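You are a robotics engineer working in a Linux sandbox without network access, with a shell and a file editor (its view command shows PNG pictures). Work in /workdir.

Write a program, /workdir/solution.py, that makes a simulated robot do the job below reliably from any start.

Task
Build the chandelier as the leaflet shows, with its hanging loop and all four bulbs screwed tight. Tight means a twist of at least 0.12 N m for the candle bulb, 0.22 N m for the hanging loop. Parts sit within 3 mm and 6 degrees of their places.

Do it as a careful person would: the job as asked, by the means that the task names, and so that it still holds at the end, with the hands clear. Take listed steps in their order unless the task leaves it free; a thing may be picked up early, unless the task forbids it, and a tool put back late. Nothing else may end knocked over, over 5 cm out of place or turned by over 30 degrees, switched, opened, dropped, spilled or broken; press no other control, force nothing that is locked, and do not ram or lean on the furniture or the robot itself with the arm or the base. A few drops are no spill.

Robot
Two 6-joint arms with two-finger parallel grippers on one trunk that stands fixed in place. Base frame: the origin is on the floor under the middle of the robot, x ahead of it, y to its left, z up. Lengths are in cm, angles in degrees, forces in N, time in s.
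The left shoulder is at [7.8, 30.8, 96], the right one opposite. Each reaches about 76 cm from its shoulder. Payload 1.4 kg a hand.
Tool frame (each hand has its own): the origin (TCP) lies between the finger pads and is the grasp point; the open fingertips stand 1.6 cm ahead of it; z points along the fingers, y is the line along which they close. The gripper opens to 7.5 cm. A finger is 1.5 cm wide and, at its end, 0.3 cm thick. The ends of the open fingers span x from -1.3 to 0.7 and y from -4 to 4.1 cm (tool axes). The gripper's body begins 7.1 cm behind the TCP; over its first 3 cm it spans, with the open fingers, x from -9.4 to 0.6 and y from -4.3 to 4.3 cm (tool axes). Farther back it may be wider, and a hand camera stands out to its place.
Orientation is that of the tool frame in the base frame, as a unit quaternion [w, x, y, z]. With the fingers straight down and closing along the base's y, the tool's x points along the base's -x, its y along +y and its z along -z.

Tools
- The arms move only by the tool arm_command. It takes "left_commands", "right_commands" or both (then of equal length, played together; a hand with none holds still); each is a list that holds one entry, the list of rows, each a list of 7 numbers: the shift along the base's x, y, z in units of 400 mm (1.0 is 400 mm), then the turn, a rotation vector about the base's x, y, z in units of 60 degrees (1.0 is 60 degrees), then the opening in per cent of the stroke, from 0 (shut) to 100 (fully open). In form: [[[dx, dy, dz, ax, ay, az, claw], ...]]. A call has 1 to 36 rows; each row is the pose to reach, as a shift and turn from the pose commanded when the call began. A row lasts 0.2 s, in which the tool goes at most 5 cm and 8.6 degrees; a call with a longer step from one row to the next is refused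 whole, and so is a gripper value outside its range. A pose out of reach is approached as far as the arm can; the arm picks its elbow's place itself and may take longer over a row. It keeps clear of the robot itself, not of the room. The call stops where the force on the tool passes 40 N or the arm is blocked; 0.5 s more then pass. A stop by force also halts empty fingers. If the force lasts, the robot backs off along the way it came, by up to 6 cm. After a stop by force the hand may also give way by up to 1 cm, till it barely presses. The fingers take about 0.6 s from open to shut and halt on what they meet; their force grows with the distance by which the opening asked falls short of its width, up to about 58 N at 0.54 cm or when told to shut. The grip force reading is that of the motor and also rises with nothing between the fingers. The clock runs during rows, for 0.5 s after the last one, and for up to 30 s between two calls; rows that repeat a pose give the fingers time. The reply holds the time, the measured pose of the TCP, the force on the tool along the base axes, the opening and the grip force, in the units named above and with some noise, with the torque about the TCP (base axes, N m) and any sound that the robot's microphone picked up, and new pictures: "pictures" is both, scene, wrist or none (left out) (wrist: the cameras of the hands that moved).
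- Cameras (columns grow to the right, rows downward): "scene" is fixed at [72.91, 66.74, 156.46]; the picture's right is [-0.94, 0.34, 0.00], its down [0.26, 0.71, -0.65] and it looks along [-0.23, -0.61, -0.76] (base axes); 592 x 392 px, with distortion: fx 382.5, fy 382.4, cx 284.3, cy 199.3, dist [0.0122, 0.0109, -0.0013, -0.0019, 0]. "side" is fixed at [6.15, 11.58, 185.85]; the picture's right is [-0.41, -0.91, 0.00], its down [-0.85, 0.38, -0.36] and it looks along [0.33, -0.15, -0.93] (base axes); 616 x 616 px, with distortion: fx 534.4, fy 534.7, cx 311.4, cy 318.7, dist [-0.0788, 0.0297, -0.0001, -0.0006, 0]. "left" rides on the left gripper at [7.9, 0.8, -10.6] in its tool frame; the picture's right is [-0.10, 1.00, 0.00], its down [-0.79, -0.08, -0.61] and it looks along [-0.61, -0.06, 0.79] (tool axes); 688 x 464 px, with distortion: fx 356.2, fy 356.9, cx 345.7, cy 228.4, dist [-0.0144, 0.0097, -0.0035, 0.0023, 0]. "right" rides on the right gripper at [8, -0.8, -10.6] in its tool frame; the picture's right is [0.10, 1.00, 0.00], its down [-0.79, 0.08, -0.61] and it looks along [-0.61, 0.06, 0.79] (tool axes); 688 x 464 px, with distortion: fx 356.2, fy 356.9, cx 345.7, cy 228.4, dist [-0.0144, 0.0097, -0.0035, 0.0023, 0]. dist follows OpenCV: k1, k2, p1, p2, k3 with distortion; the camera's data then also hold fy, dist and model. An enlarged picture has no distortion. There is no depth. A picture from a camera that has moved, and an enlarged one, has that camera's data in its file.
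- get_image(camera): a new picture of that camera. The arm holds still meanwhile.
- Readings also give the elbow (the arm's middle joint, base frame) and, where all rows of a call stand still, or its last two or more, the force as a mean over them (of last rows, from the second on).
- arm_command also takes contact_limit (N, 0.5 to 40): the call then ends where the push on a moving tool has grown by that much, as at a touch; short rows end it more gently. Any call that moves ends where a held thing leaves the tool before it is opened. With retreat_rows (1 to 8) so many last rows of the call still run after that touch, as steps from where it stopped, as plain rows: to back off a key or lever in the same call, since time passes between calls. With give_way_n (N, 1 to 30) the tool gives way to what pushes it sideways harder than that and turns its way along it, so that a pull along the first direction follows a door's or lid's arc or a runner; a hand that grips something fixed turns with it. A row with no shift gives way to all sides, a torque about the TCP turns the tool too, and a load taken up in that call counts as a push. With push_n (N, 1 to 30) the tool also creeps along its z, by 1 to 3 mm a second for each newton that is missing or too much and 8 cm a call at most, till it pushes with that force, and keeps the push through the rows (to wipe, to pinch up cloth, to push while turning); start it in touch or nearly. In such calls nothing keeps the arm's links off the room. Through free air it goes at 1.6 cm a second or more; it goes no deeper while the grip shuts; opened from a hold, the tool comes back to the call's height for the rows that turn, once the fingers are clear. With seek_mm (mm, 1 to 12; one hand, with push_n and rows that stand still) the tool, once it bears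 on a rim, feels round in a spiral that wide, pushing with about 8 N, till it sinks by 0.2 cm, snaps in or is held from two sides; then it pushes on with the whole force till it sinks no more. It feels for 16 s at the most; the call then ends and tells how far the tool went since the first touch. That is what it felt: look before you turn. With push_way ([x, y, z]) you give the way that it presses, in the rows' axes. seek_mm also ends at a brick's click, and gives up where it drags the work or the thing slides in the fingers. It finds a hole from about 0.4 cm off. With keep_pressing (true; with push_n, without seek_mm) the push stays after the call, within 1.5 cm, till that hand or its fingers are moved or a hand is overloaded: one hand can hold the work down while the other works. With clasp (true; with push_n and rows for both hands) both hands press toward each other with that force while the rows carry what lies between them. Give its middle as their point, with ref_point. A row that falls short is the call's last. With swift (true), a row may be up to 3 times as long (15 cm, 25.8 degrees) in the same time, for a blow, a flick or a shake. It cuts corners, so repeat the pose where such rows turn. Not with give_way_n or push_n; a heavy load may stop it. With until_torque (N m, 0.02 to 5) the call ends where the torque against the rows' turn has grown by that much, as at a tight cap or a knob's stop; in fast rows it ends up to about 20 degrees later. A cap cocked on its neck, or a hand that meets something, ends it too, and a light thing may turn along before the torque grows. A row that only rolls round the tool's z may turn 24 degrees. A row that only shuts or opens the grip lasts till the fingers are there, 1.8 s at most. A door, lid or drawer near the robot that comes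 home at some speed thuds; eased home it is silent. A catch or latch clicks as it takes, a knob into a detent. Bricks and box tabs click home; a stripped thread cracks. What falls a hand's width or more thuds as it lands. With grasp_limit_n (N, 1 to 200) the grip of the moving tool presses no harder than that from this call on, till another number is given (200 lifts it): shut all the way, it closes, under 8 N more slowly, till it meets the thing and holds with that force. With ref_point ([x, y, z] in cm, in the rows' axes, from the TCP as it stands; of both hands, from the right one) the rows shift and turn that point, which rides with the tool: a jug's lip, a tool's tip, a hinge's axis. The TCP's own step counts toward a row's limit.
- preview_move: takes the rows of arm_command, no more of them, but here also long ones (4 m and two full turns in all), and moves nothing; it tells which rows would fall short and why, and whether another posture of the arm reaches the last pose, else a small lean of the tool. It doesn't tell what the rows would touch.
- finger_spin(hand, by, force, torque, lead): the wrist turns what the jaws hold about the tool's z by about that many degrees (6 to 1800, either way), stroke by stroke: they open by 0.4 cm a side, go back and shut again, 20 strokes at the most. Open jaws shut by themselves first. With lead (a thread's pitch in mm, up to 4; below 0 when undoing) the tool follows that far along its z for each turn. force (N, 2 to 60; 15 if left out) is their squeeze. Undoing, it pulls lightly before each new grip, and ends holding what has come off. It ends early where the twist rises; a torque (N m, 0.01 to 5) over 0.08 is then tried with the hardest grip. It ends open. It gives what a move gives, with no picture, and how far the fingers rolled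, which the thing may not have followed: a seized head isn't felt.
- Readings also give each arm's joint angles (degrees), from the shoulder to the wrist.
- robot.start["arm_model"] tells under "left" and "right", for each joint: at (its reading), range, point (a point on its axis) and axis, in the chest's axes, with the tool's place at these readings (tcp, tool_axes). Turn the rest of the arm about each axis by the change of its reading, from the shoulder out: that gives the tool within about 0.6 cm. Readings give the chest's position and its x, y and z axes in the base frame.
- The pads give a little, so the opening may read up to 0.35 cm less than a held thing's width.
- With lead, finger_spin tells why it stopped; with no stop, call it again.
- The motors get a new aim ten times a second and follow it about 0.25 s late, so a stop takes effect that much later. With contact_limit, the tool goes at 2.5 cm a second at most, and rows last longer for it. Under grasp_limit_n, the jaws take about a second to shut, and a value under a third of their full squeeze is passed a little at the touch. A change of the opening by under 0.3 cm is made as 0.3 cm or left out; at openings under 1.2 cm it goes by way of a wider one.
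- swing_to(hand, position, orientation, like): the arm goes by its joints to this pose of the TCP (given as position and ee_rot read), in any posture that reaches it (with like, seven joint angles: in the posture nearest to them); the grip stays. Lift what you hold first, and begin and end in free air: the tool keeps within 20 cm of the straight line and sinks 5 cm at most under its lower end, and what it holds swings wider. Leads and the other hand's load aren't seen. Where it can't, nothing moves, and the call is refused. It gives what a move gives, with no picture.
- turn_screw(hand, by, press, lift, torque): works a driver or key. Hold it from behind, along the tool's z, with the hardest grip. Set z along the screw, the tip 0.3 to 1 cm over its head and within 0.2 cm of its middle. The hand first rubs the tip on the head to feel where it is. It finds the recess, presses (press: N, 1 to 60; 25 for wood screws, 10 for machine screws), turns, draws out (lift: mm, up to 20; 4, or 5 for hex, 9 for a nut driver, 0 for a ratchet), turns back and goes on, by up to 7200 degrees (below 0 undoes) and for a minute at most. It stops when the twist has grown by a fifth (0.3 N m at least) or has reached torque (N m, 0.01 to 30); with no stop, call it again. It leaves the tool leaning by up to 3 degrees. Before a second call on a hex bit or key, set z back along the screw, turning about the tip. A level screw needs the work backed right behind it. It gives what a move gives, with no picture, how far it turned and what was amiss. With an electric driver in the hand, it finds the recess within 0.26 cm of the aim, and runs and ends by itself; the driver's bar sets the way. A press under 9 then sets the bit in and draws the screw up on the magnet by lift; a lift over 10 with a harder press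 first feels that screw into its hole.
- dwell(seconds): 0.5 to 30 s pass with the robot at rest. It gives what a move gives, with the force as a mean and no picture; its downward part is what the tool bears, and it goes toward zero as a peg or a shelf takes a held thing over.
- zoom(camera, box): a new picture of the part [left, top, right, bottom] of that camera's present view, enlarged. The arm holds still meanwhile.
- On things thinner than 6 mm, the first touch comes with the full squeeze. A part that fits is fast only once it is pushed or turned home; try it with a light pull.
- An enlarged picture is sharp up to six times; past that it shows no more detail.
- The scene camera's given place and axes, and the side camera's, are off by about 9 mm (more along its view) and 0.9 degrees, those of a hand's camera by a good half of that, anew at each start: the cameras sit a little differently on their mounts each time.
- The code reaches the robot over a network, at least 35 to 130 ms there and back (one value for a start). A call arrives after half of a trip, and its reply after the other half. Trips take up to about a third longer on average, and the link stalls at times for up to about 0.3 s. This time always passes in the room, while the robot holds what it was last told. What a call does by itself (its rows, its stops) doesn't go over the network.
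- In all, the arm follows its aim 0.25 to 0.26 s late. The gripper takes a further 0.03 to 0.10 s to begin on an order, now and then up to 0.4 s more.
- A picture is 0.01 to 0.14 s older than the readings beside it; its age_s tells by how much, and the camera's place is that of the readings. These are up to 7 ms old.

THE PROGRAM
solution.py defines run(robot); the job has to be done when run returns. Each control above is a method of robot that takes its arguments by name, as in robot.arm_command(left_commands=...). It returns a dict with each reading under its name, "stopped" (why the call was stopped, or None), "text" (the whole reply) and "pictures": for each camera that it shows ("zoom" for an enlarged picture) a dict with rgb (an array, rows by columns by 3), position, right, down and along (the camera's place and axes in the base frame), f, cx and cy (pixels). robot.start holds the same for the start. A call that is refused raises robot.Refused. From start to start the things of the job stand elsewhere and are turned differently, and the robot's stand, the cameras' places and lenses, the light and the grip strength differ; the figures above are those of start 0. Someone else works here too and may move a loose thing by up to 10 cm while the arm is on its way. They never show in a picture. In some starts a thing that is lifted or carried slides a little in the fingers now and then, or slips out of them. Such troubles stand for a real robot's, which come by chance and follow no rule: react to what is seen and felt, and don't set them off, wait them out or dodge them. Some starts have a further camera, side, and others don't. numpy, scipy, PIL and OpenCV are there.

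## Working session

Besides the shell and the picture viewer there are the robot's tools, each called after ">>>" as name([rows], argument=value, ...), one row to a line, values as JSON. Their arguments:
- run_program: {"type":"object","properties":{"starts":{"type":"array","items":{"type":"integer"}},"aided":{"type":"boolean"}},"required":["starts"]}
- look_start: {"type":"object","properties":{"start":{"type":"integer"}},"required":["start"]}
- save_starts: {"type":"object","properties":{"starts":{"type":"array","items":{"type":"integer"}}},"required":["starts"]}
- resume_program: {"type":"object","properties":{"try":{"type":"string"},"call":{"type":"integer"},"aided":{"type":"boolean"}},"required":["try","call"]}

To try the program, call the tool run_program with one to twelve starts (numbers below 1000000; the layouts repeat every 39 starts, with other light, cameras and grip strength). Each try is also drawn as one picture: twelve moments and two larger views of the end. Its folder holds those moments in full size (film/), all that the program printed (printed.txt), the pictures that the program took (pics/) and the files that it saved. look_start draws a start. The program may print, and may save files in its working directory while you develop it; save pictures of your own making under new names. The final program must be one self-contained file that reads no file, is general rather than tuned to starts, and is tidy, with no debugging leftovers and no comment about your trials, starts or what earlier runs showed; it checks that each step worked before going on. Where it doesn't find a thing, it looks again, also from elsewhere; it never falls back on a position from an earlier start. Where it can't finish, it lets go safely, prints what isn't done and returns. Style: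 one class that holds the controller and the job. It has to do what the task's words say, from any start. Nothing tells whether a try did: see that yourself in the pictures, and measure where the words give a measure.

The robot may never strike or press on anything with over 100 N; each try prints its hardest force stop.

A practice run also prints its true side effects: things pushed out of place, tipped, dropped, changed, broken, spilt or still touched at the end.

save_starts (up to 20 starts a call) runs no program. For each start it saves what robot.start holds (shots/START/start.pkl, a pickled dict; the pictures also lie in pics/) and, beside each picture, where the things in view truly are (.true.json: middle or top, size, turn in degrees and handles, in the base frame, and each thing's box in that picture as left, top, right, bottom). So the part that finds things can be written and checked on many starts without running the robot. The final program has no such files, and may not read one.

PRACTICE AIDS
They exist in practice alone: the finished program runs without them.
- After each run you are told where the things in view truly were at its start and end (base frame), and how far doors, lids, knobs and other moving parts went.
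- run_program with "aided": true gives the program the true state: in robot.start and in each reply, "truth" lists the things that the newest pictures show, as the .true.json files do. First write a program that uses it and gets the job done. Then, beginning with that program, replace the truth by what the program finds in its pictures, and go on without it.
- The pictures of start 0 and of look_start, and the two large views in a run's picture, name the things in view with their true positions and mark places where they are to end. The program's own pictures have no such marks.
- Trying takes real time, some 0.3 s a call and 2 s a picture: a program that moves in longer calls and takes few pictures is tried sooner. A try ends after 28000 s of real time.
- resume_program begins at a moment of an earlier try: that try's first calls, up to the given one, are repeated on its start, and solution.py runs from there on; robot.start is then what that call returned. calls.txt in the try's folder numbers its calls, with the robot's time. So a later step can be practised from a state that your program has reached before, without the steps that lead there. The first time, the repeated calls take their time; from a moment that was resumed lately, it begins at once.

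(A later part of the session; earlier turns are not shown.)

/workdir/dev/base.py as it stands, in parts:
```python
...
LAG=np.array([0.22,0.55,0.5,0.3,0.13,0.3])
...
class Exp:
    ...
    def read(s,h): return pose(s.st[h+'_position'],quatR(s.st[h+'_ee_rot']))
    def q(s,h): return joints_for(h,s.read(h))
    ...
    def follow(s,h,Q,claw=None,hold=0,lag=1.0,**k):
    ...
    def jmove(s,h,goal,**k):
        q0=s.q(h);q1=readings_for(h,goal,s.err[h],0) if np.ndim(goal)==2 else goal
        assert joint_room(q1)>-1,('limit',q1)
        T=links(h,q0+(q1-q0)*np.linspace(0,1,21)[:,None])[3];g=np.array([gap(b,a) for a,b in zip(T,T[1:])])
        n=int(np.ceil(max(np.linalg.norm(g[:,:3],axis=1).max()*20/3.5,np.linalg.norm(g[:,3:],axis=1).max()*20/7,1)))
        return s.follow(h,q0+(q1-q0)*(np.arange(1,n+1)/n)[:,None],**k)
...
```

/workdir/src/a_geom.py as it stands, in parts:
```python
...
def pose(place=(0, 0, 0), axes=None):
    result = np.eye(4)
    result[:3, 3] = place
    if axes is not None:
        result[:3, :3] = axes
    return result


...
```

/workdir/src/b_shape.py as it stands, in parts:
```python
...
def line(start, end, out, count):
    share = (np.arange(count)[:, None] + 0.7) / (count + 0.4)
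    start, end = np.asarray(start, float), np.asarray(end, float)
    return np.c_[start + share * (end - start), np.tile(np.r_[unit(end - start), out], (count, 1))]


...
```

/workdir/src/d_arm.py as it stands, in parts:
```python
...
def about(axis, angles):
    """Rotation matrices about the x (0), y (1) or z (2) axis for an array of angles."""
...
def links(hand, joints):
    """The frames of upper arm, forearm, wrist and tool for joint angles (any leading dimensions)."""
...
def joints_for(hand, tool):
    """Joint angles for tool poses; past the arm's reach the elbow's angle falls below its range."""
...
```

>>> run_program(starts=[1,2,3,7,8,9,13,17])

```text
start 1: the program ran to its end; ended at 229 s after 160 calls; force stops 0; side effects: none; picture: runs/020_start1/film.png
truly, at the start (base frame, cm): chandelier hub middle [54.4, -9.4, 83.2], turned -101.0 degrees; chandelier arm middle [28.5, 15.9, 80.7], turned 90.0 degrees; candle cup middle [54.7, 31.1, 74.8], turned -171.0 degrees; candle sleeve middle [29.8, -55.7, 76.6], turned -170.0 degrees; chandelier arm middle [33.7, 15.9, 80.7], turned 90.0 degrees; candle cup middle [59.1, 16.2, 74.8], turned 155.0 degrees; candle sleeve middle [59.7, -37.0, 76.6], turned -90.0 degrees; chandelier arm middle [38.9, 15.9, 80.7], turned 90.0 degrees; candle cup middle [32.5, 1.1, 74.8], turned 5.0 degrees; candle sleeve middle [44.9, -41.2, 76.6], turned -92.0 degrees; chandelier arm middle [44.1, 15.9, 80.7], turned 90.0 degrees; candle cup middle [52.7, -30.3, 74.8], turned 142.0 degrees; candle sleeve middle [53.6, -40.7, 76.6], turned -1.0 degrees; hub cover middle [43.1, -58.9, 75.5], turned -23.0 degrees; oak column middle [26.6, -44.6, 77.9], turned 87.0 degrees; brass collar middle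 [73.0, -37.7, 74.8], turned 78.0 degrees
truly, at the end (base frame, cm): chandelier hub middle [54.4, -9.4, 83.2], turned -101.0 degrees; chandelier arm middle [28.5, 15.9, 80.7], turned 90.0 degrees; candle cup middle [54.7, 31.1, 74.8], turned -171.0 degrees; candle sleeve middle [29.8, -55.7, 76.6], turned -170.0 degrees; chandelier arm middle [33.7, 15.9, 80.7], turned 90.0 degrees; candle cup middle [59.1, 16.2, 74.8], turned 155.0 degrees; candle sleeve middle [59.7, -37.0, 76.6], turned -90.0 degrees; chandelier arm middle [38.9, 15.9, 80.7], turned 90.0 degrees; candle cup middle [32.5, 1.1, 74.8], turned 5.0 degrees; candle sleeve middle [44.9, -41.2, 76.6], turned -92.0 degrees; chandelier arm middle [44.1, 15.9, 80.7], turned 90.0 degrees; candle cup middle [52.7, -30.3, 74.8], turned 142.0 degrees; candle sleeve middle [53.6, -40.7, 76.6], turned -1.0 degrees; hub cover middle [43.1, -58.9, 75.5], turned -23.0 degrees; oak column middle [26.6, -44.6, 77.9], turned 87.0 degrees; brass collar middle [73.0, -37.7, 74.8], turned 78.0 degrees

start 2: the program ran to its end; ended at 218 s after 161 calls; force stops 0; side effects: none; picture: runs/020_start2/film.png
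truly, at the start (base frame, cm): chandelier hub middle [53.1, 5.6, 83.2], turned 177.0 degrees; chandelier arm middle [23.5, 20.9, 80.7], turned 90.0 degrees; candle cup middle [45.2, 37.6, 74.8], turned 89.0 degrees; candle sleeve middle [37.3, -7.5, 76.6], turned -144.0 degrees; chandelier arm middle [28.7, 20.9, 80.7], turned 90.0 degrees; candle cup middle [39.9, 6.0, 74.8], turned 85.0 degrees; candle sleeve middle [58.5, -29.6, 76.6], turned -19.0 degrees; chandelier arm middle [33.9, 20.9, 80.7], turned 90.0 degrees; candle cup middle [32.9, 44.0, 74.8], turned 38.0 degrees; candle sleeve middle [25.4, -41.0, 76.6], turned 172.0 degrees; chandelier arm middle [39.1, 20.9, 80.7], turned 90.0 degrees; candle cup middle [45.7, -23.1, 74.8], turned -68.0 degrees; candle sleeve middle [62.1, -23.0, 76.6], turned -171.0 degrees; hub cover middle [23.9, -51.6, 75.5], turned 104.0 degrees; oak column middle [39.9, -31.5, 77.9], turned -6.0 degrees; brass collar middle [36.5, -23.4, 74.8], turned 124.0 degrees
truly, at the end (base frame, cm): chandelier hub middle [53.1, 5.6, 83.2], turned 177.0 degrees; chandelier arm middle [23.5, 20.9, 80.7], turned 90.0 degrees; candle cup middle [45.2, 37.6, 74.8], turned 89.0 degrees; candle sleeve middle [37.3, -7.5, 76.6], turned -144.0 degrees; chandelier arm middle [28.7, 20.9, 80.7], turned 90.0 degrees; candle cup middle [39.9, 6.0, 74.8], turned 85.0 degrees; candle sleeve middle [58.5, -29.6, 76.6], turned -19.0 degrees; chandelier arm middle [33.9, 20.9, 80.7], turned 90.0 degrees; candle cup middle [32.9, 44.0, 74.8], turned 38.0 degrees; candle sleeve middle [25.4, -41.0, 76.6], turned 172.0 degrees; chandelier arm middle [39.1, 20.9, 80.7], turned 90.0 degrees; candle cup middle [45.7, -23.1, 74.8], turned -68.0 degrees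; candle sleeve middle [62.1, -23.0, 76.6], turned -171.0 degrees; hub cover middle [23.9, -51.6, 75.5], turned 104.0 degrees; oak column middle [39.9, -31.5, 77.9], turned -6.0 degrees; brass collar middle [36.5, -23.4, 74.8], turned 124.0 degrees

start 3: the program ran to its end; ended at 203 s after 160 calls; force stops 0; side effects: none; picture: runs/020_start3/film.png
truly, at the start (base frame, cm): chandelier hub middle [42.7, 12.9, 83.2], turned -88.0 degrees; chandelier arm middle [28.5, 30.9, 80.7], turned 90.0 degrees; candle cup middle [56.4, 48.6, 74.8], turned 124.0 degrees; candle sleeve middle [53.1, 11.4, 76.6], turned 108.0 degrees; chandelier arm middle [33.7, 30.9, 80.7], turned 90.0 degrees; candle cup middle [60.2, 22.4, 74.8], turned -75.0 degrees; candle sleeve middle [48.8, -9.8, 76.6], turned 23.0 degrees; chandelier arm middle [38.9, 30.9, 80.7], turned 90.0 degrees; candle cup middle [34.7, 43.1, 74.8], turned -78.0 degrees; candle sleeve middle [54.9, -24.1, 76.6], turned 6.0 degrees; chandelier arm middle [44.1, 30.9, 80.7], turned 90.0 degrees; candle cup middle [27.4, 17.4, 74.8], turned -17.0 degrees; candle sleeve middle [41.4, -18.2, 76.6], turned 2.0 degrees; hub cover middle [29.6, -39.4, 75.5], turned -4.0 degrees; oak column middle [50.2, 2.9, 77.9], turned 117.0 degrees; brass collar middle [58.5, 7.7, 74.8], turned 165.0 degrees
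truly, at the end (base frame, cm): chandelier hub middle [42.7, 12.9, 83.2], turned -88.0 degrees; chandelier arm middle [28.5, 30.9, 80.7], turned 90.0 degrees; candle cup middle [56.4, 48.6, 74.8], turned 124.0 degrees; candle sleeve middle [53.1, 11.4, 76.6], turned 108.0 degrees; chandelier arm middle [33.7, 30.9, 80.7], turned 90.0 degrees; candle cup middle [60.2, 22.4, 74.8], turned -75.0 degrees; candle sleeve middle [48.8, -9.8, 76.6], turned 23.0 degrees; chandelier arm middle [38.9, 30.9, 80.7], turned 90.0 degrees; candle cup middle [34.7, 43.1, 74.8], turned -78.0 degrees; candle sleeve middle [54.9, -24.1, 76.6], turned 6.0 degrees; chandelier arm middle [44.1, 30.9, 80.7], turned 90.0 degrees; candle cup middle [27.4, 17.4, 74.8], turned -17.0 degrees; candle sleeve middle [41.4, -18.2, 76.6], turned 2.0 degrees; hub cover middle [29.6, -39.4, 75.5], turned -4.0 degrees; oak column middle [50.2, 2.9, 77.9], turned 117.0 degrees; brass collar middle [58.5, 7.7, 74.8], turned 165.0 degrees

start 7: the program ran to its end; ended at 235 s after 161 calls; force stops 0; side effects: none; picture: runs/020_start7/film.png
truly, at the start (base frame, cm): chandelier hub middle [28.1, -6.1, 83.2], turned 81.0 degrees; chandelier arm middle [23.5, 25.9, 80.7], turned 90.0 degrees; candle cup middle [39.8, 41.9, 74.8], turned 70.0 degrees; candle sleeve middle [38.4, -38.9, 76.6], turned 104.0 degrees; chandelier arm middle [28.7, 25.9, 80.7], turned 90.0 degrees; candle cup middle [29.4, 38.1, 74.8], turned -69.0 degrees; candle sleeve middle [45.0, -21.5, 76.6], turned 46.0 degrees; chandelier arm middle [33.9, 25.9, 80.7], turned 90.0 degrees; candle cup middle [45.4, 12.7, 74.8], turned 70.0 degrees; candle sleeve middle [58.6, -23.9, 76.6], turned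 10.0 degrees; chandelier arm middle [39.1, 25.9, 80.7], turned 90.0 degrees; candle cup middle [48.3, 26.5, 74.8], turned 48.0 degrees; candle sleeve middle [38.6, -16.9, 76.6], turned 150.0 degrees; hub cover middle [24.0, -41.5, 75.5], turned -180.0 degrees; oak column middle [38.0, 7.2, 77.9], turned -12.0 degrees; brass collar middle [50.7, -9.8, 74.8], turned -47.0 degrees
truly, at the end (base frame, cm): chandelier hub middle [28.1, -6.1, 83.2], turned 81.0 degrees; chandelier arm middle [23.5, 25.9, 80.7], turned 90.0 degrees; candle cup middle [39.8, 41.9, 74.8], turned 70.0 degrees; candle sleeve middle [38.4, -38.9, 76.6], turned 104.0 degrees; chandelier arm middle [28.7, 25.9, 80.7], turned 90.0 degrees; candle cup middle [29.4, 38.1, 74.8], turned -69.0 degrees; candle sleeve middle [45.0, -21.5, 76.6], turned 46.0 degrees; chandelier arm middle [33.9, 25.9, 80.7], turned 90.0 degrees; candle cup middle [45.4, 12.7, 74.8], turned 70.0 degrees; candle sleeve middle [58.6, -23.9, 76.6], turned 10.0 degrees; chandelier arm middle [39.1, 25.9, 80.7], turned 90.0 degrees; candle cup middle [48.3, 26.5, 74.8], turned 48.0 degrees; candle sleeve middle [38.6, -16.9, 76.6], turned 150.0 degrees; hub cover middle [24.0, -41.5, 75.5], turned -180.0 degrees; oak column middle [38.0, 7.2, 77.9], turned -12.0 degrees; brass collar middle [50.7, -9.8, 74.8], turned -47.0 degrees

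start 8: the program ran to its end; ended at 221 s after 162 calls; force stops 0; side effects: none; picture: runs/020_start8/film.png
truly, at the start (base frame, cm): chandelier hub middle [38.0, -4.2, 83.2], turned 6.0 degrees; chandelier arm middle [33.5, 15.9, 80.7], turned 90.0 degrees; candle cup middle [59.9, 28.1, 74.8], turned -93.0 degrees; candle sleeve middle [64.2, -9.7, 76.6], turned 40.0 degrees; chandelier arm middle [38.7, 15.9, 80.7], turned 90.0 degrees; candle cup middle [58.0, 19.0, 74.8], turned 68.0 degrees; candle sleeve middle [64.2, -39.1, 76.6], turned -15.0 degrees; chandelier arm middle [43.9, 15.9, 80.7], turned 90.0 degrees; candle cup middle [46.5, 38.4, 74.8], turned 137.0 degrees; candle sleeve middle [56.9, -27.0, 76.6], turned 92.0 degrees; chandelier arm middle [49.1, 15.9, 80.7], turned 90.0 degrees; candle cup middle [65.3, 10.3, 74.8], turned 153.0 degrees; candle sleeve middle [54.6, -52.4, 76.6], turned 56.0 degrees; hub cover middle [42.6, -58.3, 75.5], turned 52.0 degrees; oak column middle [54.8, -12.9, 77.9], turned -137.0 degrees; brass collar middle [63.0, -53.7, 74.8], turned 29.0 degrees
truly, at the end (base frame, cm): chandelier hub middle [38.0, -4.2, 83.2], turned 6.0 degrees; chandelier arm middle [33.5, 15.9, 80.7], turned 90.0 degrees; candle cup middle [59.9, 28.1, 74.8], turned -93.0 degrees; candle sleeve middle [64.2, -9.7, 76.6], turned 40.0 degrees; chandelier arm middle [38.7, 15.9, 80.7], turned 90.0 degrees; candle cup middle [58.0, 19.0, 74.8], turned 68.0 degrees; candle sleeve middle [64.2, -39.1, 76.6], turned -15.0 degrees; chandelier arm middle [43.9, 15.9, 80.7], turned 90.0 degrees; candle cup middle [46.5, 38.4, 74.8], turned 137.0 degrees; candle sleeve middle [56.9, -27.0, 76.6], turned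 92.0 degrees; chandelier arm middle [49.1, 15.9, 80.7], turned 90.0 degrees; candle cup middle [65.3, 10.3, 74.8], turned 153.0 degrees; candle sleeve middle [54.6, -52.4, 76.6], turned 56.0 degrees; hub cover middle [42.6, -58.3, 75.5], turned 52.0 degrees; oak column middle [54.8, -12.9, 77.9], turned -137.0 degrees; brass collar middle [63.0, -53.7, 74.8], turned 29.0 degrees

start 9: the program ran to its end; ended at 231 s after 162 calls; force stops 0; side effects: none; picture: runs/020_start9/film.png
truly, at the start (base frame, cm): chandelier hub middle [54.4, 14.4, 83.2], turned 172.0 degrees; chandelier arm middle [28.5, 30.9, 80.7], turned 90.0 degrees; candle cup middle [38.3, 52.5, 74.8], turned 78.0 degrees; candle sleeve middle [36.4, -3.4, 76.6], turned 88.0 degrees; chandelier arm middle [33.7, 30.9, 80.7], turned 90.0 degrees; candle cup middle [50.6, 54.1, 74.8], turned 69.0 degrees; candle sleeve middle [55.3, -26.2, 76.6], turned 94.0 degrees; chandelier arm middle [38.9, 30.9, 80.7], turned 90.0 degrees; candle cup middle [55.2, 3.1, 74.8], turned -177.0 degrees; candle sleeve middle [25.1, 8.1, 76.6], turned -77.0 degrees; chandelier arm middle [44.1, 30.9, 80.7], turned 90.0 degrees; candle cup middle [33.5, 6.1, 74.8], turned 97.0 degrees; candle sleeve middle [55.2, -11.1, 76.6], turned 149.0 degrees; hub cover middle [30.4, -38.2, 75.5], turned 64.0 degrees; oak column middle [31.6, -28.0, 77.9], turned -137.0 degrees; brass collar middle [44.9, -7.1, 74.8], turned -128.0 degrees
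truly, at the end (base frame, cm): chandelier hub middle [54.4, 14.4, 83.2], turned 172.0 degrees; chandelier arm middle [28.5, 30.9, 80.7], turned 90.0 degrees; candle cup middle [38.3, 52.5, 74.8], turned 78.0 degrees; candle sleeve middle [36.4, -3.4, 76.6], turned 88.0 degrees; chandelier arm middle [33.7, 30.9, 80.7], turned 90.0 degrees; candle cup middle [50.6, 54.1, 74.8], turned 69.0 degrees; candle sleeve middle [55.3, -26.2, 76.6], turned 94.0 degrees; chandelier arm middle [38.9, 30.9, 80.7], turned 90.0 degrees; candle cup middle [55.2, 3.1, 74.8], turned -177.0 degrees; candle sleeve middle [25.1, 8.1, 76.6], turned -77.0 degrees; chandelier arm middle [44.1, 30.9, 80.7], turned 90.0 degrees; candle cup middle [33.5, 6.1, 74.8], turned 97.0 degrees; candle sleeve middle [55.2, -11.1, 76.6], turned 149.0 degrees; hub cover middle [30.4, -38.2, 75.5], turned 64.0 degrees; oak column middle [31.6, -28.0, 77.9], turned -137.0 degrees; brass collar middle [44.9, -7.1, 74.8], turned -128.0 degrees

start 13: the program ran to its end; ended at 233 s after 162 calls; force stops 0; side effects: none; picture: runs/020_start13/film.png
truly, at the start (base frame, cm): chandelier hub middle [48.0, -4.0, 83.2], turned -17.0 degrees; chandelier arm middle [23.5, 15.9, 80.7], turned 90.0 degrees; candle cup middle [61.2, 25.9, 74.8], turned -160.0 degrees; candle sleeve middle [37.1, -6.8, 76.6], turned 150.0 degrees; chandelier arm middle [28.7, 15.9, 80.7], turned 90.0 degrees; candle cup middle [48.1, 24.4, 74.8], turned 125.0 degrees; candle sleeve middle [52.3, -29.6, 76.6], turned 41.0 degrees; chandelier arm middle [33.9, 15.9, 80.7], turned 90.0 degrees; candle cup middle [33.0, 30.6, 74.8], turned -129.0 degrees; candle sleeve middle [68.2, -45.7, 76.6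], turned 117.0 degrees; chandelier arm middle [39.1, 15.9, 80.7], turned 90.0 degrees; candle cup middle [59.0, 9.5, 74.8], turned 178.0 degrees; candle sleeve middle [59.0, -18.0, 76.6], turned 32.0 degrees; hub cover middle [49.7, -59.8, 75.5], turned 157.0 degrees; oak column middle [54.1, -39.4, 77.9], turned 67.0 degrees; brass collar middle [44.7, -22.6, 74.8], turned 28.0 degrees
truly, at the end (base frame, cm): chandelier hub middle [48.0, -4.0, 83.2], turned -17.0 degrees; chandelier arm middle [23.5, 15.9, 80.7], turned 90.0 degrees; candle cup middle [61.2, 25.9, 74.8], turned -160.0 degrees; candle sleeve middle [37.1, -6.8, 76.6], turned 150.0 degrees; chandelier arm middle [28.7, 15.9, 80.7], turned 90.0 degrees; candle cup middle [48.1, 24.4, 74.8], turned 125.0 degrees; candle sleeve middle [52.3, -29.6, 76.6], turned 41.0 degrees; chandelier arm middle [33.9, 15.9, 80.7], turned 90.0 degrees; candle cup middle [33.0, 30.6, 74.8], turned -129.0 degrees; candle sleeve middle [68.2, -45.7, 76.6], turned 117.0 degrees; chandelier arm middle [39.1, 15.9, 80.7], turned 90.0 degrees; candle cup middle [59.0, 9.5, 74.8], turned 178.0 degrees; candle sleeve middle [59.0, -18.0, 76.6], turned 32.0 degrees; hub cover middle [49.7, -59.8, 75.5], turned 157.0 degrees; oak column middle [54.1, -39.4, 77.9], turned 67.0 degrees; brass collar middle [44.7, -22.6, 74.8], turned 28.0 degrees

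start 17: the program ran to its end; ended at 225 s after 161 calls; force stops 0; side effects: none; picture: runs/020_start17/film.png
truly, at the start (base frame, cm): chandelier hub middle [33.5, 7.7, 83.2], turned -25.0 degrees; chandelier arm middle [33.5, 25.9, 80.7], turned 90.0 degrees; candle cup middle [44.9, 44.8, 74.8], turned 71.0 degrees; candle sleeve middle [30.5, -3.4, 76.6], turned -33.0 degrees; chandelier arm middle [38.7, 25.9, 80.7], turned 90.0 degrees; candle cup middle [57.3, 12.7, 74.8], turned -122.0 degrees; candle sleeve middle [34.9, -12.3, 76.6], turned -14.0 degrees; chandelier arm middle [43.9, 25.9, 80.7], turned 90.0 degrees; candle cup middle [69.4, 18.7, 74.8], turned -20.0 degrees; candle sleeve middle [59.9, -23.4, 76.6], turned -41.0 degrees; chandelier arm middle [49.1, 25.9, 80.7], turned 90.0 degrees; candle cup middle [47.4, 11.0, 74.8], turned -42.0 degrees; candle sleeve middle [30.0, -36.7, 76.6], turned -81.0 degrees; hub cover middle [67.0, -40.5, 75.5], turned 34.0 degrees; oak column middle [41.9, -9.6, 77.9], turned 131.0 degrees; brass collar middle [35.6, -40.3, 74.8], turned -148.0 degrees
truly, at the end (base frame, cm): chandelier hub middle [33.5, 7.7, 83.2], turned -25.0 degrees; chandelier arm middle [33.5, 25.9, 80.7], turned 90.0 degrees; candle cup middle [44.9, 44.8, 74.8], turned 71.0 degrees; candle sleeve middle [30.5, -3.4, 76.6], turned -33.0 degrees; chandelier arm middle [38.7, 25.9, 80.7], turned 90.0 degrees; candle cup middle [57.3, 12.7, 74.8], turned -122.0 degrees; candle sleeve middle [34.9, -12.3, 76.6], turned -14.0 degrees; chandelier arm middle [43.9, 25.9, 80.7], turned 90.0 degrees; candle cup middle [69.4, 18.7, 74.8], turned -20.0 degrees; candle sleeve middle [59.9, -23.4, 76.6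], turned -41.0 degrees; chandelier arm middle [49.1, 25.9, 80.7], turned 90.0 degrees; candle cup middle [47.4, 11.0, 74.8], turned -42.0 degrees; candle sleeve middle [30.0, -36.7, 76.6], turned -81.0 degrees; hub cover middle [67.0, -40.5, 75.5], turned 34.0 degrees; oak column middle [41.9, -9.6, 77.9], turned 131.0 degrees; brass collar middle [35.6, -40.3, 74.8], turned -148.0 degrees
```

```bash
cd /workdir/dev; cat > lag1.py <<'E'
from base import *
def torques(h,q):
    upper,fore,wrist,tool=links(h,q)
    places=[f[...,:3,3] for f in(upper,fore,wrist)]+[tool[...,:3,3]-tool[...,:3,:3]@(HAND-3*Z)]
    out=[(p*about(2,-SIDE[h]*q[...,0])[...,0]).sum(-1)*0.098 for p in places]
    m=[(1.4,(out[0]+out[1])/2),(0.9,(out[1]+out[2])/2),(0.4,out[2]),(0.9,out[3])]
    t=[sum(a*(p-out[k]) for a,p in m[f:]) for k,f in enumerate((0,1,3))]
    return np.stack([t[0]*0,*t,t[0]*0,t[0]*0],-1)
D={}
for s in (1,2,3,7,8,9,13,17):
    out,lag=pickle.load(open(f'../runs/020_start{s}/survey.pkl','rb'));D[s]=lag
import cv2
im=np.full((3*260,6*320,3),255,np.uint8)
cols=[(255,0,0),(0,160,0),(0,0,255),(0,160,200),(200,0,200),(160,160,0),(0,0,0),(120,120,120)]
for si,(s,lag) in enumerate(D.items()):
  for h in SIDE:
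    L=[l for l in lag if l['h']==h];cmd=np.array([l['cmd'] for l in L]);q=np.array([l['q'] for l in L]);prev=np.array([l['prev'] for l in L]);e=cmd-q;tq=torques(h,q);mv=cmd-prev
    dq=np.diff(q,axis=0,prepend=q[:1]);row=[]
    for j in range(6):
        ok=(np.abs(dq[:,j])>0.15)&(np.abs(e).max(1)<4);sg=np.sign(dq[ok,j]);A=np.c_[sg,sg*np.abs(tq[ok,j]),np.ones(ok.sum()),tq[ok,j]]
        x=np.linalg.lstsq(A,e[ok,j],rcond=1e-6)[0];row.append(' '.join(f'{v:.2f}' for v in (x if j in(1,2,3) else x[[0,2]]))+f' ~{np.std(A@x-e[ok,j]):.2f}')
        for i in np.flatnonzero(ok):
            big=abs(mv[i,j])>4
            if j in(1,2,3): cv2.circle(im,(int(320*j+30+tq[i,j]*(22 if j<3 else 100)),int(130-e[i,j]*60)),2,cols[si],-1 if big else 1)
            cv2.circle(im,(int(320*j+160+np.clip(mv[i,j]/L[i]['n'],-5,5)*30),int(390-e[i,j]*100)),2,cols[si],-1 if big else 1)
            cv2.circle(im,(int(320*j+160+np.clip(dq[i,j],-3,3)*50),int(650-e[i,j]*100)),2,cols[si],-1 if L[i]['hold'] else 1)
    print(s,h[0],' | '.join(row))
for y in(130,390,650): cv2.line(im,(0,y),(2000,y),(0,0,0),1)
cv2.imwrite('m1.png',im)
E
python lag1.py
```

```text
1 l 0.21 0.06 ~0.11 | 0.11 0.07 -0.08 -0.00 ~0.23 | -0.98 0.28 -3.32 0.71 ~0.42 | 0.21 -0.04 0.28 -0.76 ~0.31 | 0.31 -0.01 ~0.20 | 0.23 0.06 ~0.19
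1 r 0.19 0.02 ~0.12 | 0.28 0.04 -0.19 0.01 ~0.26 | -0.23 0.13 -3.47 0.76 ~0.35 | 0.01 0.63 0.12 -0.70 ~0.32 | 0.35 0.09 ~0.24 | 0.18 -0.00 ~0.28
2 l 0.21 0.00 ~0.16 | 0.14 0.05 -0.01 -0.02 ~0.23 | 0.82 -0.10 -0.22 0.05 ~0.37 | -0.19 1.10 -0.01 -0.16 ~0.30 | 0.29 0.05 ~0.22 | 0.23 -0.13 ~0.25
2 r 0.19 0.02 ~0.22 | 0.11 0.07 -0.17 0.02 ~0.21 | 0.67 -0.06 -0.19 0.04 ~0.24 | 0.15 0.06 -0.04 0.03 ~0.19 | 0.39 -0.01 ~0.22 | 0.18 0.03 ~0.22
3 l 0.16 -0.05 ~0.18 | 0.02 0.09 0.12 -0.04 ~0.29 | 2.29 -0.41 -2.40 0.50 ~0.33 | 0.20 0.17 0.18 -0.63 ~0.33 | 0.32 -0.01 ~0.22 | 0.21 -0.02 ~0.20
3 r 0.12 -0.03 ~0.18 | 0.23 0.05 0.05 -0.00 ~0.19 | -0.05 0.09 -1.30 0.24 ~0.35 | 0.10 0.45 0.18 -0.47 ~0.24 | 0.34 -0.02 ~0.23 | 0.18 -0.04 ~0.22
7 l 0.18 -0.07 ~0.18 | 0.11 0.07 -0.01 -0.01 ~0.32 | -0.01 0.07 2.54 -0.54 ~0.42 | 0.18 0.09 -0.19 0.06 ~0.37 | 0.27 -0.01 ~0.22 | 0.23 -0.07 ~0.23
7 r 0.18 -0.01 ~0.17 | 0.15 0.07 0.07 -0.02 ~0.26 | -0.43 0.18 -0.17 -0.01 ~0.37 | 0.10 0.38 0.16 -0.20 ~0.27 | 0.45 -0.02 ~0.22 | 0.26 -0.06 ~0.22
8 l 0.14 -0.03 ~0.19 | 0.38 0.02 0.23 -0.06 ~0.42 | 3.51 -0.73 -4.79 1.10 ~0.57 | 0.08 0.33 0.16 -1.20 ~0.45 | 0.36 0.01 ~0.21 | 0.17 -0.16 ~0.27
8 r 0.18 -0.14 ~0.24 | 0.19 0.09 -0.02 -0.01 ~0.32 | 1.22 -0.16 0.64 -0.15 ~0.46 | 0.03 0.65 -0.02 -0.08 ~0.38 | 0.34 -0.01 ~0.22 | 0.22 -0.08 ~0.29
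9 l 0.19 -0.00 ~0.13 | 0.23 0.05 0.01 -0.01 ~0.33 | 1.65 -0.28 0.99 -0.22 ~0.29 | 0.17 0.12 -0.10 0.11 ~0.30 | 0.32 -0.00 ~0.21 | 0.30 0.01 ~0.21
9 r 0.18 -0.02 ~0.12 | 0.09 0.08 0.06 -0.01 ~0.24 | 0.07 0.08 0.49 -0.13 ~0.33 | 0.10 0.18 -0.12 -0.01 ~0.24 | 0.24 -0.03 ~0.25 | 0.23 -0.06 ~0.20
13 l 0.17 -0.03 ~0.11 | 0.21 0.06 0.02 -0.03 ~0.30 | -0.17 0.11 -0.34 0.09 ~0.38 | 0.12 0.49 -0.03 -0.31 ~0.29 | 0.39 -0.06 ~0.17 | 0.23 -0.06 ~0.17
13 r 0.23 0.02 ~0.12 | 0.20 0.05 0.04 -0.02 ~0.23 | 0.49 -0.04 -0.23 0.02 ~0.31 | 0.22 0.14 0.20 -0.24 ~0.27 | 0.39 0.04 ~0.22 | 0.28 0.03 ~0.24
17 l 0.25 -0.12 ~0.30 | 0.11 0.07 -0.08 -0.00 ~0.30 | 0.96 -0.13 -3.68 0.77 ~0.47 | 0.15 0.14 0.24 -0.49 ~0.39 | 0.35 -0.08 ~0.27 | 0.32 -0.22 ~0.39
17 r 0.15 -0.03 ~0.22 | 0.18 0.08 0.03 -0.05 ~0.28 | 0.71 -0.06 0.38 -0.06 ~0.38 | 0.23 0.09 0.08 -0.47 ~0.30 | 0.36 -0.01 ~0.22 | 0.24 0.02 ~0.26
```

View /workdir/dev/m1.png

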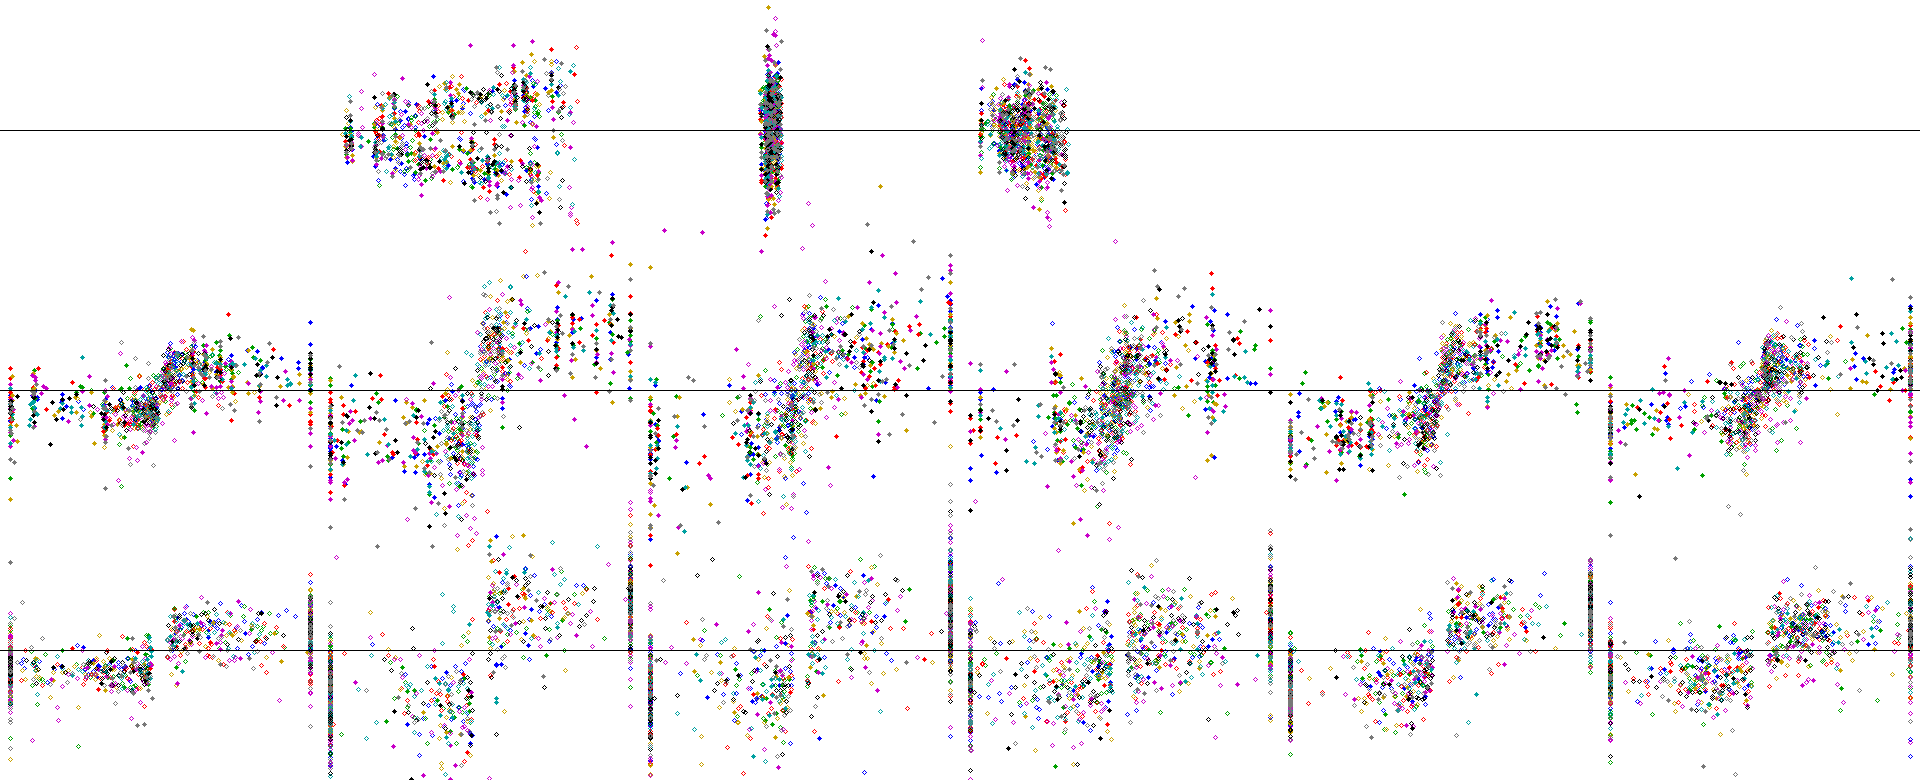

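```bash
cd /workdir/dev; cat > lag2.py <<'E'
from base import *
for s in (8,):
    out,lag=pickle.load(open(f'../runs/020_start{s}/survey.pkl','rb'));L=[l for l in lag if l['h']=='left'];p=L[0]['q']
    for l in L[18:52]:
        print(np.round(l['cmd']).astype(int),'mv',np.round(l['cmd']-l['prev'],1),l['n'],l['hold'],'e',l['cmd']-l['q'],'ja-q',np.round(np.delete(l['ja'],2)-l['q'],1)[[1,2,3]]);p=l['q']
E
python lag2.py | cut -c1-190
```

```text
[ 12   2 100  72 124 -62] mv [-34.2  17.8 -33.    1.6 -21.3   3.5] 7 0 e [-0.2   0.78 -1.26  0.53 -0.56  0.37] ja-q [ 0.  -0.1  0. ]
[-23  28  71  73 103 -59] mv [-34.8  26.2 -29.    1.4 -20.7   2.5] 7 0 e [-0.19  0.85 -0.58  0.04 -0.39  0.16] ja-q [0. 0. 0.]
[ 10   3  88  69 119   7] mv [ 32.8 -24.7  17.   -3.9  16.2  65.6] 8 0 e [-0.1  -0.55  0.16 -0.15  0.49 -0.1 ] ja-q [0. 0. 0.]
[ 42  -8 111  65 135  72] mv [ 32.6 -11.8  22.5  -3.8  15.8  65.8] 7 0 e [-0.11 -0.64  0.88 -1.    0.49 -0.27] ja-q [-0.1  0.1 -0.1]
[ 41  -8 112  66 136  73] mv [-1.2  0.3  1.3  0.3  1.3  1. ] 1 3 e [-0.26 -0.19  0.71 -0.74  0.52 -0.31] ja-q [-0.   0.1 -0.1]
[ 42  -9 111  65 135  73] mv [ 1.  -0.7 -1.  -0.9 -1.8 -0.6] 1 0 e [ 0.27 -0.   -0.11 -0.45 -0.18 -0.1 ] ja-q [-0.  0. -0.]
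[ 43 -10 109  64 136  72] mv [ 1.1 -0.9 -1.7 -0.5  1.2 -1.2] 1 0 e [ 0.52 -0.33 -0.23 -0.59  0.71  0.01] ja-q [ 0.   0.  -0.1]
[ 44  -7 109  66 136  71] mv [ 0.6  2.4  0.1  1.5  0.2 -0.3] 3 3 e [ 0.27  0.14  0.04 -0.32  0.52 -0.18] ja-q [ 0.1 -0.   0.1]
[ 43  -9 110  65 133  72] mv [-0.6 -1.9  0.7 -1.  -2.5  0.2] 5 0 e [ 0.04 -0.43  0.48 -0.45 -0.35 -0.21] ja-q [-0.1  0.1 -0. ]
[ 16  16  78  55 127  51] mv [-27.6  24.7 -31.7  -9.2  -6.8 -21. ] 7 0 e [-0.04 -0.56  1.6  -1.29 -0.09 -0.06] ja-q [ 0.2 -0.2  0.2]
[-12  44  49  46 119  29] mv [-27.6  28.3 -29.2  -9.6  -7.2 -21.2] 9 0 e [-0.31 -0.29  1.58 -1.46 -0.42 -0.66] ja-q [ 0.1 -0.1  0.2]
[-11  45  48  47 119  29] mv [ 1.   0.7 -1.2  1.4 -0.9 -0.6] 4 0 e [ 0.06  0.25  0.46 -0.42 -0.77 -0.6 ] ja-q [ 0.1 -0.2  0.1]
[-13  43  49  45 119  28] mv [-2.4 -1.3  0.8 -2.7  0.6 -0.4] 8 0 e [-0.36 -1.29  1.42 -1.49 -0.01 -0.42] ja-q [-0.1  0.3 -0.3]
[-13  43  48  47 119  29] mv [ 0.7 -0.3 -0.8  2.5 -0.6  0.8] 1 0 e [ 0.08 -1.39  0.84 -0.87 -0.32 -0.07] ja-q [ 0.1 -0.1  0.1]
[-11  43  48  47 118  28] mv [ 1.7 -0.1  0.3 -0.  -0.3 -1.3] 1 0 e [ 0.23 -1.62  1.86 -1.37 -0.23 -0.29] ja-q [-0.   0.1 -0.1]
[-12  43  48  45 118  29] mv [-1.5 -0.1  0.4 -2.1 -0.4  1. ] 1 0 e [-0.34 -1.43  1.65 -1.61 -0.28 -0.09] ja-q [-0.   0.2 -0.1]
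[ -8  31  54  58  77 -22] mv [  4.3 -11.2   5.3  12.8 -40.5 -51.1] 11 0 e [ 0.07 -1.17  0.73 -0.15 -0.62 -0.52] ja-q [ 0.1 -0.1  0.1]
[ -4  31  67  69  37 -73] mv [  3.9  -0.7  12.9  11.2 -40.8 -51.2] 10 0 e [ 0.1  -0.27 -0.1   0.76 -0.37 -0.73] ja-q [ 0.1 -0.2  0.1]
[ -3  30  66  68  36 -73] mv [ 1.4 -1.3 -0.5 -1.1 -0.2  0.6] 1 3 e [ 0.2  -0.95 -0.26 -0.33 -0.4  -0.02] ja-q [-0.1  0.2 -0.1]
[ -4  30  68  68  35 -73] mv [-1.1  0.1  1.6 -0.2 -1.   0.2] 1 0 e [-0.3  -0.57  0.3  -0.13 -0.53  0.07] ja-q [-0. -0. -0.]
[ -5  30  66  68  35 -74] mv [-1.1  0.7 -1.7  0.6  0.2 -1.4] 1 3 e [-0.2  -0.05  0.25 -0.38 -0.46 -0.23] ja-q [-0.   0.1 -0.2]
[ -5  29  68  69  38 -72] mv [ 0.3 -1.   2.1  0.8  2.1  1.9] 3 0 e [-0.09 -0.77  0.4  -0.09  0.15  0.  ] ja-q [ 0.1 -0.   0.1]
[ -3  29  67  70  38 -74] mv [ 1.3  0.1 -1.   1.   0.2 -1.9] 1 3 e [ 0.07 -0.59 -0.2   0.15  0.37 -0.43] ja-q [ 0. -0. -0.]
[-12  18  74  51  51 -50] mv [ -8.8 -11.1   7.3 -19.   13.1  24.2] 5 0 e [-0.07 -0.6   0.57 -0.49  0.35  0.2 ] ja-q [ 0.  -0.1  0.2]
[-21  19  87  32  64 -26] mv [ -8.7   0.3  13.1 -18.9  13.5  23.8] 5 0 e [-0.35 -0.1  -0.45  0.18  0.01 -0.  ] ja-q [ 0. -0.  0.]
[-22  20  86  31  66 -25] mv [-1.3  1.5 -1.2 -1.2  1.1  1.1] 2 3 e [-0.18  0.96 -1.18  0.05 -0.15  0.05] ja-q [ 0.2 -0.2  0.1]
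[-22  20  89  32  63 -24] mv [-0.2 -0.2  2.3  0.8 -2.1  0.5] 2 3 e [-0.16  0.58 -0.18  0.23 -0.49  0.17] ja-q [ 0.1 -0.1  0.2]
[-22  18  86  33  65 -25] mv [ 0.7 -2.  -2.6  0.5  1.9 -0.1] 9 0 e [ 0.18 -0.83 -0.13 -0.35  0.04 -0.04] ja-q [ 0.  -0.1  0.1]
[-20  19  87  33  64 -25] mv [ 2.   1.5  1.1  0.5 -1.4 -0.6] 1 0 e [-0.03  0.55  0.91 -0.17 -0.57 -0.48] ja-q [ 0.1 -0.   0.1]
[-20  17  87  33  63 -25] mv [-0.3 -2.4  0.1 -0.3 -0.9  0.3] 1 3 e [-0.14 -1.29  0.74 -0.37 -0.76 -0.18] ja-q [ 0.   0.1 -0.1]
[-6 14 76 54 85 14] mv [ 14.3  -3.1 -11.3  21.2  22.3  39. ] 6 0 e [ 0.29 -0.74  0.01 -0.16  0.4   0.19] ja-q [-0.1  0.1 -0. ]
[  9  22  71  75 107  53] mv [14.2  7.6 -4.6 20.8 21.6 38.8] 6 0 e [ 0.08  0.15  0.02 -0.05  0.35 -0.05] ja-q [-0.1  0.2 -0.1]
[  8  23  73  73 106  54] mv [-0.2  1.2  1.5 -1.4 -1.2  0.6] 1 3 e [-0.15  0.42  0.56 -0.5  -0.29 -0.35] ja-q [ 0.  0. -0.]
[  9  20  70  74 106  53] mv [ 0.4 -2.4 -3.   1.1 -0.1 -0.1] 8 0 e [ 0.27 -0.67 -0.14  0.15  0.01 -0.04] ja-q [ 0.  -0.1  0.1]
```

```bash
cd /workdir/dev; cat > lag3.py <<'E'
from base import *
from scipy.optimize import least_squares
exec(open('lag1.py').read().split('D={}')[0].split('import *')[1])
G=[]
for s in (1,2,3,7,8,9,13,17):
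    out,lag=pickle.load(open(f'../runs/020_start{s}/survey.pkl','rb'))
    for h in SIDE:
        L=[l for l in lag if l['h']==h];cmd=np.array([l['cmd'] for l in L]);q=np.array([l['q'] for l in L]);prev=np.array([l['prev'] for l in L])
        G.append(Record(s=s,h=h,cmd=cmd[1:],q=q[1:],q0=q[:-1],big=np.abs(cmd-prev)[1:].max(1)>5,tq=torques(h,q[1:]),hold=np.array([l['hold'] for l in L[1:]]),n=np.array([l['n'] for l in L[1:]])))
def res(g,x,off=np.zeros(6)):
    Lg=x[:6]+np.abs(g.tq)*np.r_[0,x[6:9],0,0];c=g.cmd-g.tq*np.r_[0,x[9:12],0,0]
    p=np.clip(g.q0,c-Lg,c+Lg);A,B=links(g.h,p)[3],links(g.h,g.q)[3];dR=B[:,:3,:3]@A[:,:3,:3].transpose(0,2,1)
    return np.c_[B[:,:3,3]-A[:,:3,3],np.degrees(np.c_[dR[:,2,1],dR[:,0,2],dR[:,1,0]])]-off
w=np.array([1,1,1,.2,.2,.2])
x=least_squares(lambda x:np.concatenate([((r:=res(g,x))-r.mean(0)).ravel()*np.tile(w,len(r)) for g in G]),np.r_[LAG,np.zeros(6)],loss='soft_l1',f_scale=0.1).x;print(x.round(3).tolist())
for g in G:
    r=res(g,x);print(g.s,g.h[0],'mean',r.mean(0),'sd big',r[g.big].std(0),'small',r[~g.big].std(0))
g=G[8];r=res(g,x)
for i in range(17,60): print(int(g.big[i]),g.n[i],g.hold[i],r[i])
E
python lag3.py
```

```text
[0.183, 0.117, 0.228, 0.127, 0.34, 0.224, 0.072, 0.04, 0.316, -0.013, -0.001, -0.037]
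1 l mean [-0.01  0.05 -0.02  0.01  0.07  0.02] sd big [0.07 0.06 0.07 0.14 0.17 0.12] small [0.07 0.06 0.17 0.19 0.26 0.16]
1 r mean [-0.01 -0.01 -0.04  0.05  0.12  0.  ] sd big [0.08 0.06 0.08 0.23 0.22 0.28] small [0.08 0.06 0.06 0.19 0.24 0.14]
2 l mean [-0.   -0.02 -0.03 -0.09  0.07  0.05] sd big [0.12 0.08 0.11 0.22 0.25 0.18] small [0.11 0.07 0.13 0.15 0.25 0.14]
2 r mean [ 0.01 -0.01 -0.02 -0.01  0.06  0.01] sd big [0.08 0.12 0.08 0.22 0.18 0.12] small [0.08 0.06 0.1  0.17 0.21 0.16]
3 l mean [-0.03 -0.03 -0.03 -0.01  0.09 -0.02] sd big [0.1  0.08 0.07 0.13 0.21 0.16] small [0.07 0.1  0.16 0.18 0.27 0.15]
3 r mean [-0.05  0.02 -0.04  0.    0.05 -0.  ] sd big [0.07 0.09 0.07 0.19 0.17 0.12] small [0.08 0.07 0.12 0.16 0.24 0.15]
7 l mean [-0.03 -0.02  0.01 -0.    0.07 -0.01] sd big [0.09 0.09 0.11 0.15 0.16 0.12] small [0.11 0.07 0.19 0.2  0.41 0.17]
7 r mean [-0.03 -0.02 -0.09  0.01  0.1  -0.02] sd big [0.1  0.1  0.1  0.22 0.19 0.18] small [0.07 0.07 0.09 0.17 0.2  0.16]
8 l mean [-0.03 -0.01 -0.02 -0.06  0.16  0.09] sd big [0.15 0.11 0.14 0.17 0.17 0.14] small [0.09 0.1  0.17 0.18 0.24 0.17]
8 r mean [-0.02  0.04 -0.03 -0.    0.04  0.07] sd big [0.14 0.15 0.13 0.21 0.2  0.15] small [0.08 0.09 0.1  0.19 0.2  0.15]
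9 l mean [-0.02 -0.    0.   -0.01  0.02 -0.01] sd big [0.08 0.06 0.09 0.18 0.25 0.18] small [0.07 0.07 0.14 0.2  0.24 0.16]
9 r mean [-0.06 -0.   -0.   -0.01  0.09 -0.06] sd big [0.09 0.05 0.12 0.18 0.25 0.2 ] small [0.06 0.06 0.08 0.15 0.2  0.18]
13 l mean [-0.02 -0.   -0.01 -0.    0.1   0.04] sd big [0.08 0.07 0.07 0.19 0.15 0.12] small [0.06 0.05 0.12 0.15 0.19 0.14]
13 r mean [ 0.    0.01 -0.05  0.01  0.02  0.04] sd big [0.05 0.05 0.07 0.19 0.18 0.19] small [0.06 0.07 0.11 0.17 0.2  0.18]
17 l mean [ 0.02 -0.03 -0.04 -0.    0.05  0.06] sd big [0.12 0.15 0.13 0.18 0.2  0.11] small [0.1  0.1  0.2  0.17 0.32 0.18]
17 r mean [ 0.01  0.02 -0.02 -0.01  0.07  0.03] sd big [0.1  0.12 0.12 0.14 0.17 0.15] small [0.09 0.09 0.12 0.2  0.25 0.15]
1 7 0 [-0.18  0.08 -0.14  0.26  0.11 -0.11]
1 7 0 [-0.12 -0.04  0.1   0.03  0.03  0.07]
1 8 0 [-0.03 -0.22 -0.15 -0.23  0.06 -0.07]
1 7 0 [-0.14 -0.12  0.07 -0.02  0.3   0.02]
0 1 3 [-0.09 -0.04  0.14 -0.35 -0.03  0.25]
0 1 0 [-0.06  0.06  0.22 -0.25 -0.08 -0.03]
0 1 0 [-0.06  0.15  0.04 -0.03  0.43  0.08]
0 3 3 [-0.09  0.09 -0.06  0.26  0.52  0.02]
0 5 0 [ 0.01  0.13  0.01 -0.01  0.05  0.39]
1 7 0 [ 0.36 -0.05  0.23 -0.1   0.21 -0.1 ]
1 9 0 [ 0.25 -0.08  0.09 -0.17 -0.12  0.21]
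0 4 0 [-0.09 -0.05 -0.15  0.06  0.3   0.4 ]
0 8 0 [-0.03 -0.24  0.08 -0.29  0.32 -0.14]
0 1 0 [-0.2  -0.18 -0.38 -0.4   0.95  0.06]
0 1 0 [ 0.06  0.03  0.07 -0.16  0.19  0.02]
0 1 0 [-0.01 -0.2   0.07 -0.3   0.29 -0.  ]
1 11 0 [-0.04 -0.05 -0.16 -0.02  0.49  0.29]
1 10 0 [-0.04 -0.07  0.19 -0.02 -0.24  0.22]
0 1 3 [ 0.03  0.03 -0.04  0.08  0.01 -0.04]
0 1 0 [-0.05 -0.05  0.1   0.17 -0.08  0.02]
0 1 3 [0.01 0.02 0.17 0.12 0.06 0.02]
0 3 0 [-0.14 -0.13 -0.01  0.12  0.41 -0.03]
0 1 3 [ 0.02 -0.1   0.16 -0.05 -0.09 -0.  ]
1 5 0 [-0.05  0.08  0.16 -0.01 -0.08  0.13]
1 5 0 [-0.12 -0.11 -0.31  0.02  0.26  0.21]
0 2 3 [-0.18  0.07 -0.11  0.23  0.12  0.45]
0 2 3 [-0.24 -0.03 -0.39 -0.16  0.64  0.16]
0 9 0 [-0.12  0.03 -0.04 -0.02  0.5   0.26]
0 1 0 [ 0.09 -0.11  0.24  0.04 -0.05  0.11]
0 1 3 [ 0.12  0.2  -0.27  0.2   0.36  0.33]
1 6 0 [-0.04  0.06  0.15 -0.07  0.05  0.1 ]
1 6 0 [ 0.09 -0.1  -0.05 -0.05  0.12  0.15]
0 1 3 [-0.04 -0.06 -0.02 -0.14  0.14  0.5 ]
0 8 0 [ 0.05 -0.04  0.16 -0.33 -0.19 -0.17]
0 1 0 [-0.05  0.12 -0.27 -0.02  0.21  0.25]
0 2 0 [ 0.05  0.13  0.18 -0.03 -0.01  0.2 ]
0 3 0 [-0.12  0.01 -0.03 -0.04  0.32  0.12]
1 5 0 [-0.02  0.04  0.03  0.03 -0.22  0.13]
1 5 0 [-0.1   0.31 -0.01  0.03  0.3   0.17]
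0 1 0 [-0.05  0.07 -0.27 -0.06  0.57  0.1 ]
0 5 3 [-0.09  0.06  0.24 -0.19  0.01 -0.18]
0 1 0 [-0.01 -0.02  0.08 -0.01  0.04 -0.06]
0 1 0 [-0.05 -0.03  0.04 -0.09  0.08  0.15]
```

```bash
cd /workdir; cat > dev/e14.py <<'E'
import sys,os; sys.path.insert(0,'/workdir/dev')
from base import *
def run(robot):
    E=Exp(robot,0);h='left';out=[]
    for T in (pose([42,35,99],aim(-30,10)),pose([58,44,97],aim(10,40))):
        q=joints_for(h,T);E.jmove(h,q,lag=0);rows=[]
        sg=np.array([1,1,-1,1,1,1.])
        for d in list(np.arange(0,3.01,0.15))+[3,3,3]+list(np.arange(3,-0.01,-0.15))+list(np.arange(0,3.01,0.15))+[0,3,0,3]:
            E.follow(h,[q+d*sg],lag=0);rows.append(np.r_[d,(E.q(h)-q)*sg,(np.delete(E.st[h+'_joint angles'],2)-q)*sg])
        out.append(np.array(rows))
    im=np.full((2*420,6*320,3),255,np.uint8)
    for k,R in enumerate(out):
        for j in range(6):
            for i in range(1,len(R)):
                P=lambda r:(int(320*j+30+r[0]*85),int(420*k+340-r[1+j]*85))
                c=(255,0,0) if i<24 else (0,0,255) if i<45 else (0,150,0)
                if i<66: cv2.line(im,P(R[i-1]),P(R[i]),c,1)
                cv2.circle(im,P(R[i]),2 if i<66 else 5,c,1)
            cv2.line(im,(320*j+30,420*k+340),(320*j+285,420*k+85),(0,0,0),1)
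    cv2.imwrite('/workdir/dev/m1.png',im);pickle.dump(out,open('sweep.pkl','wb'))
E
cp dev/e14.py solution.py
```

```text
(no output)
```

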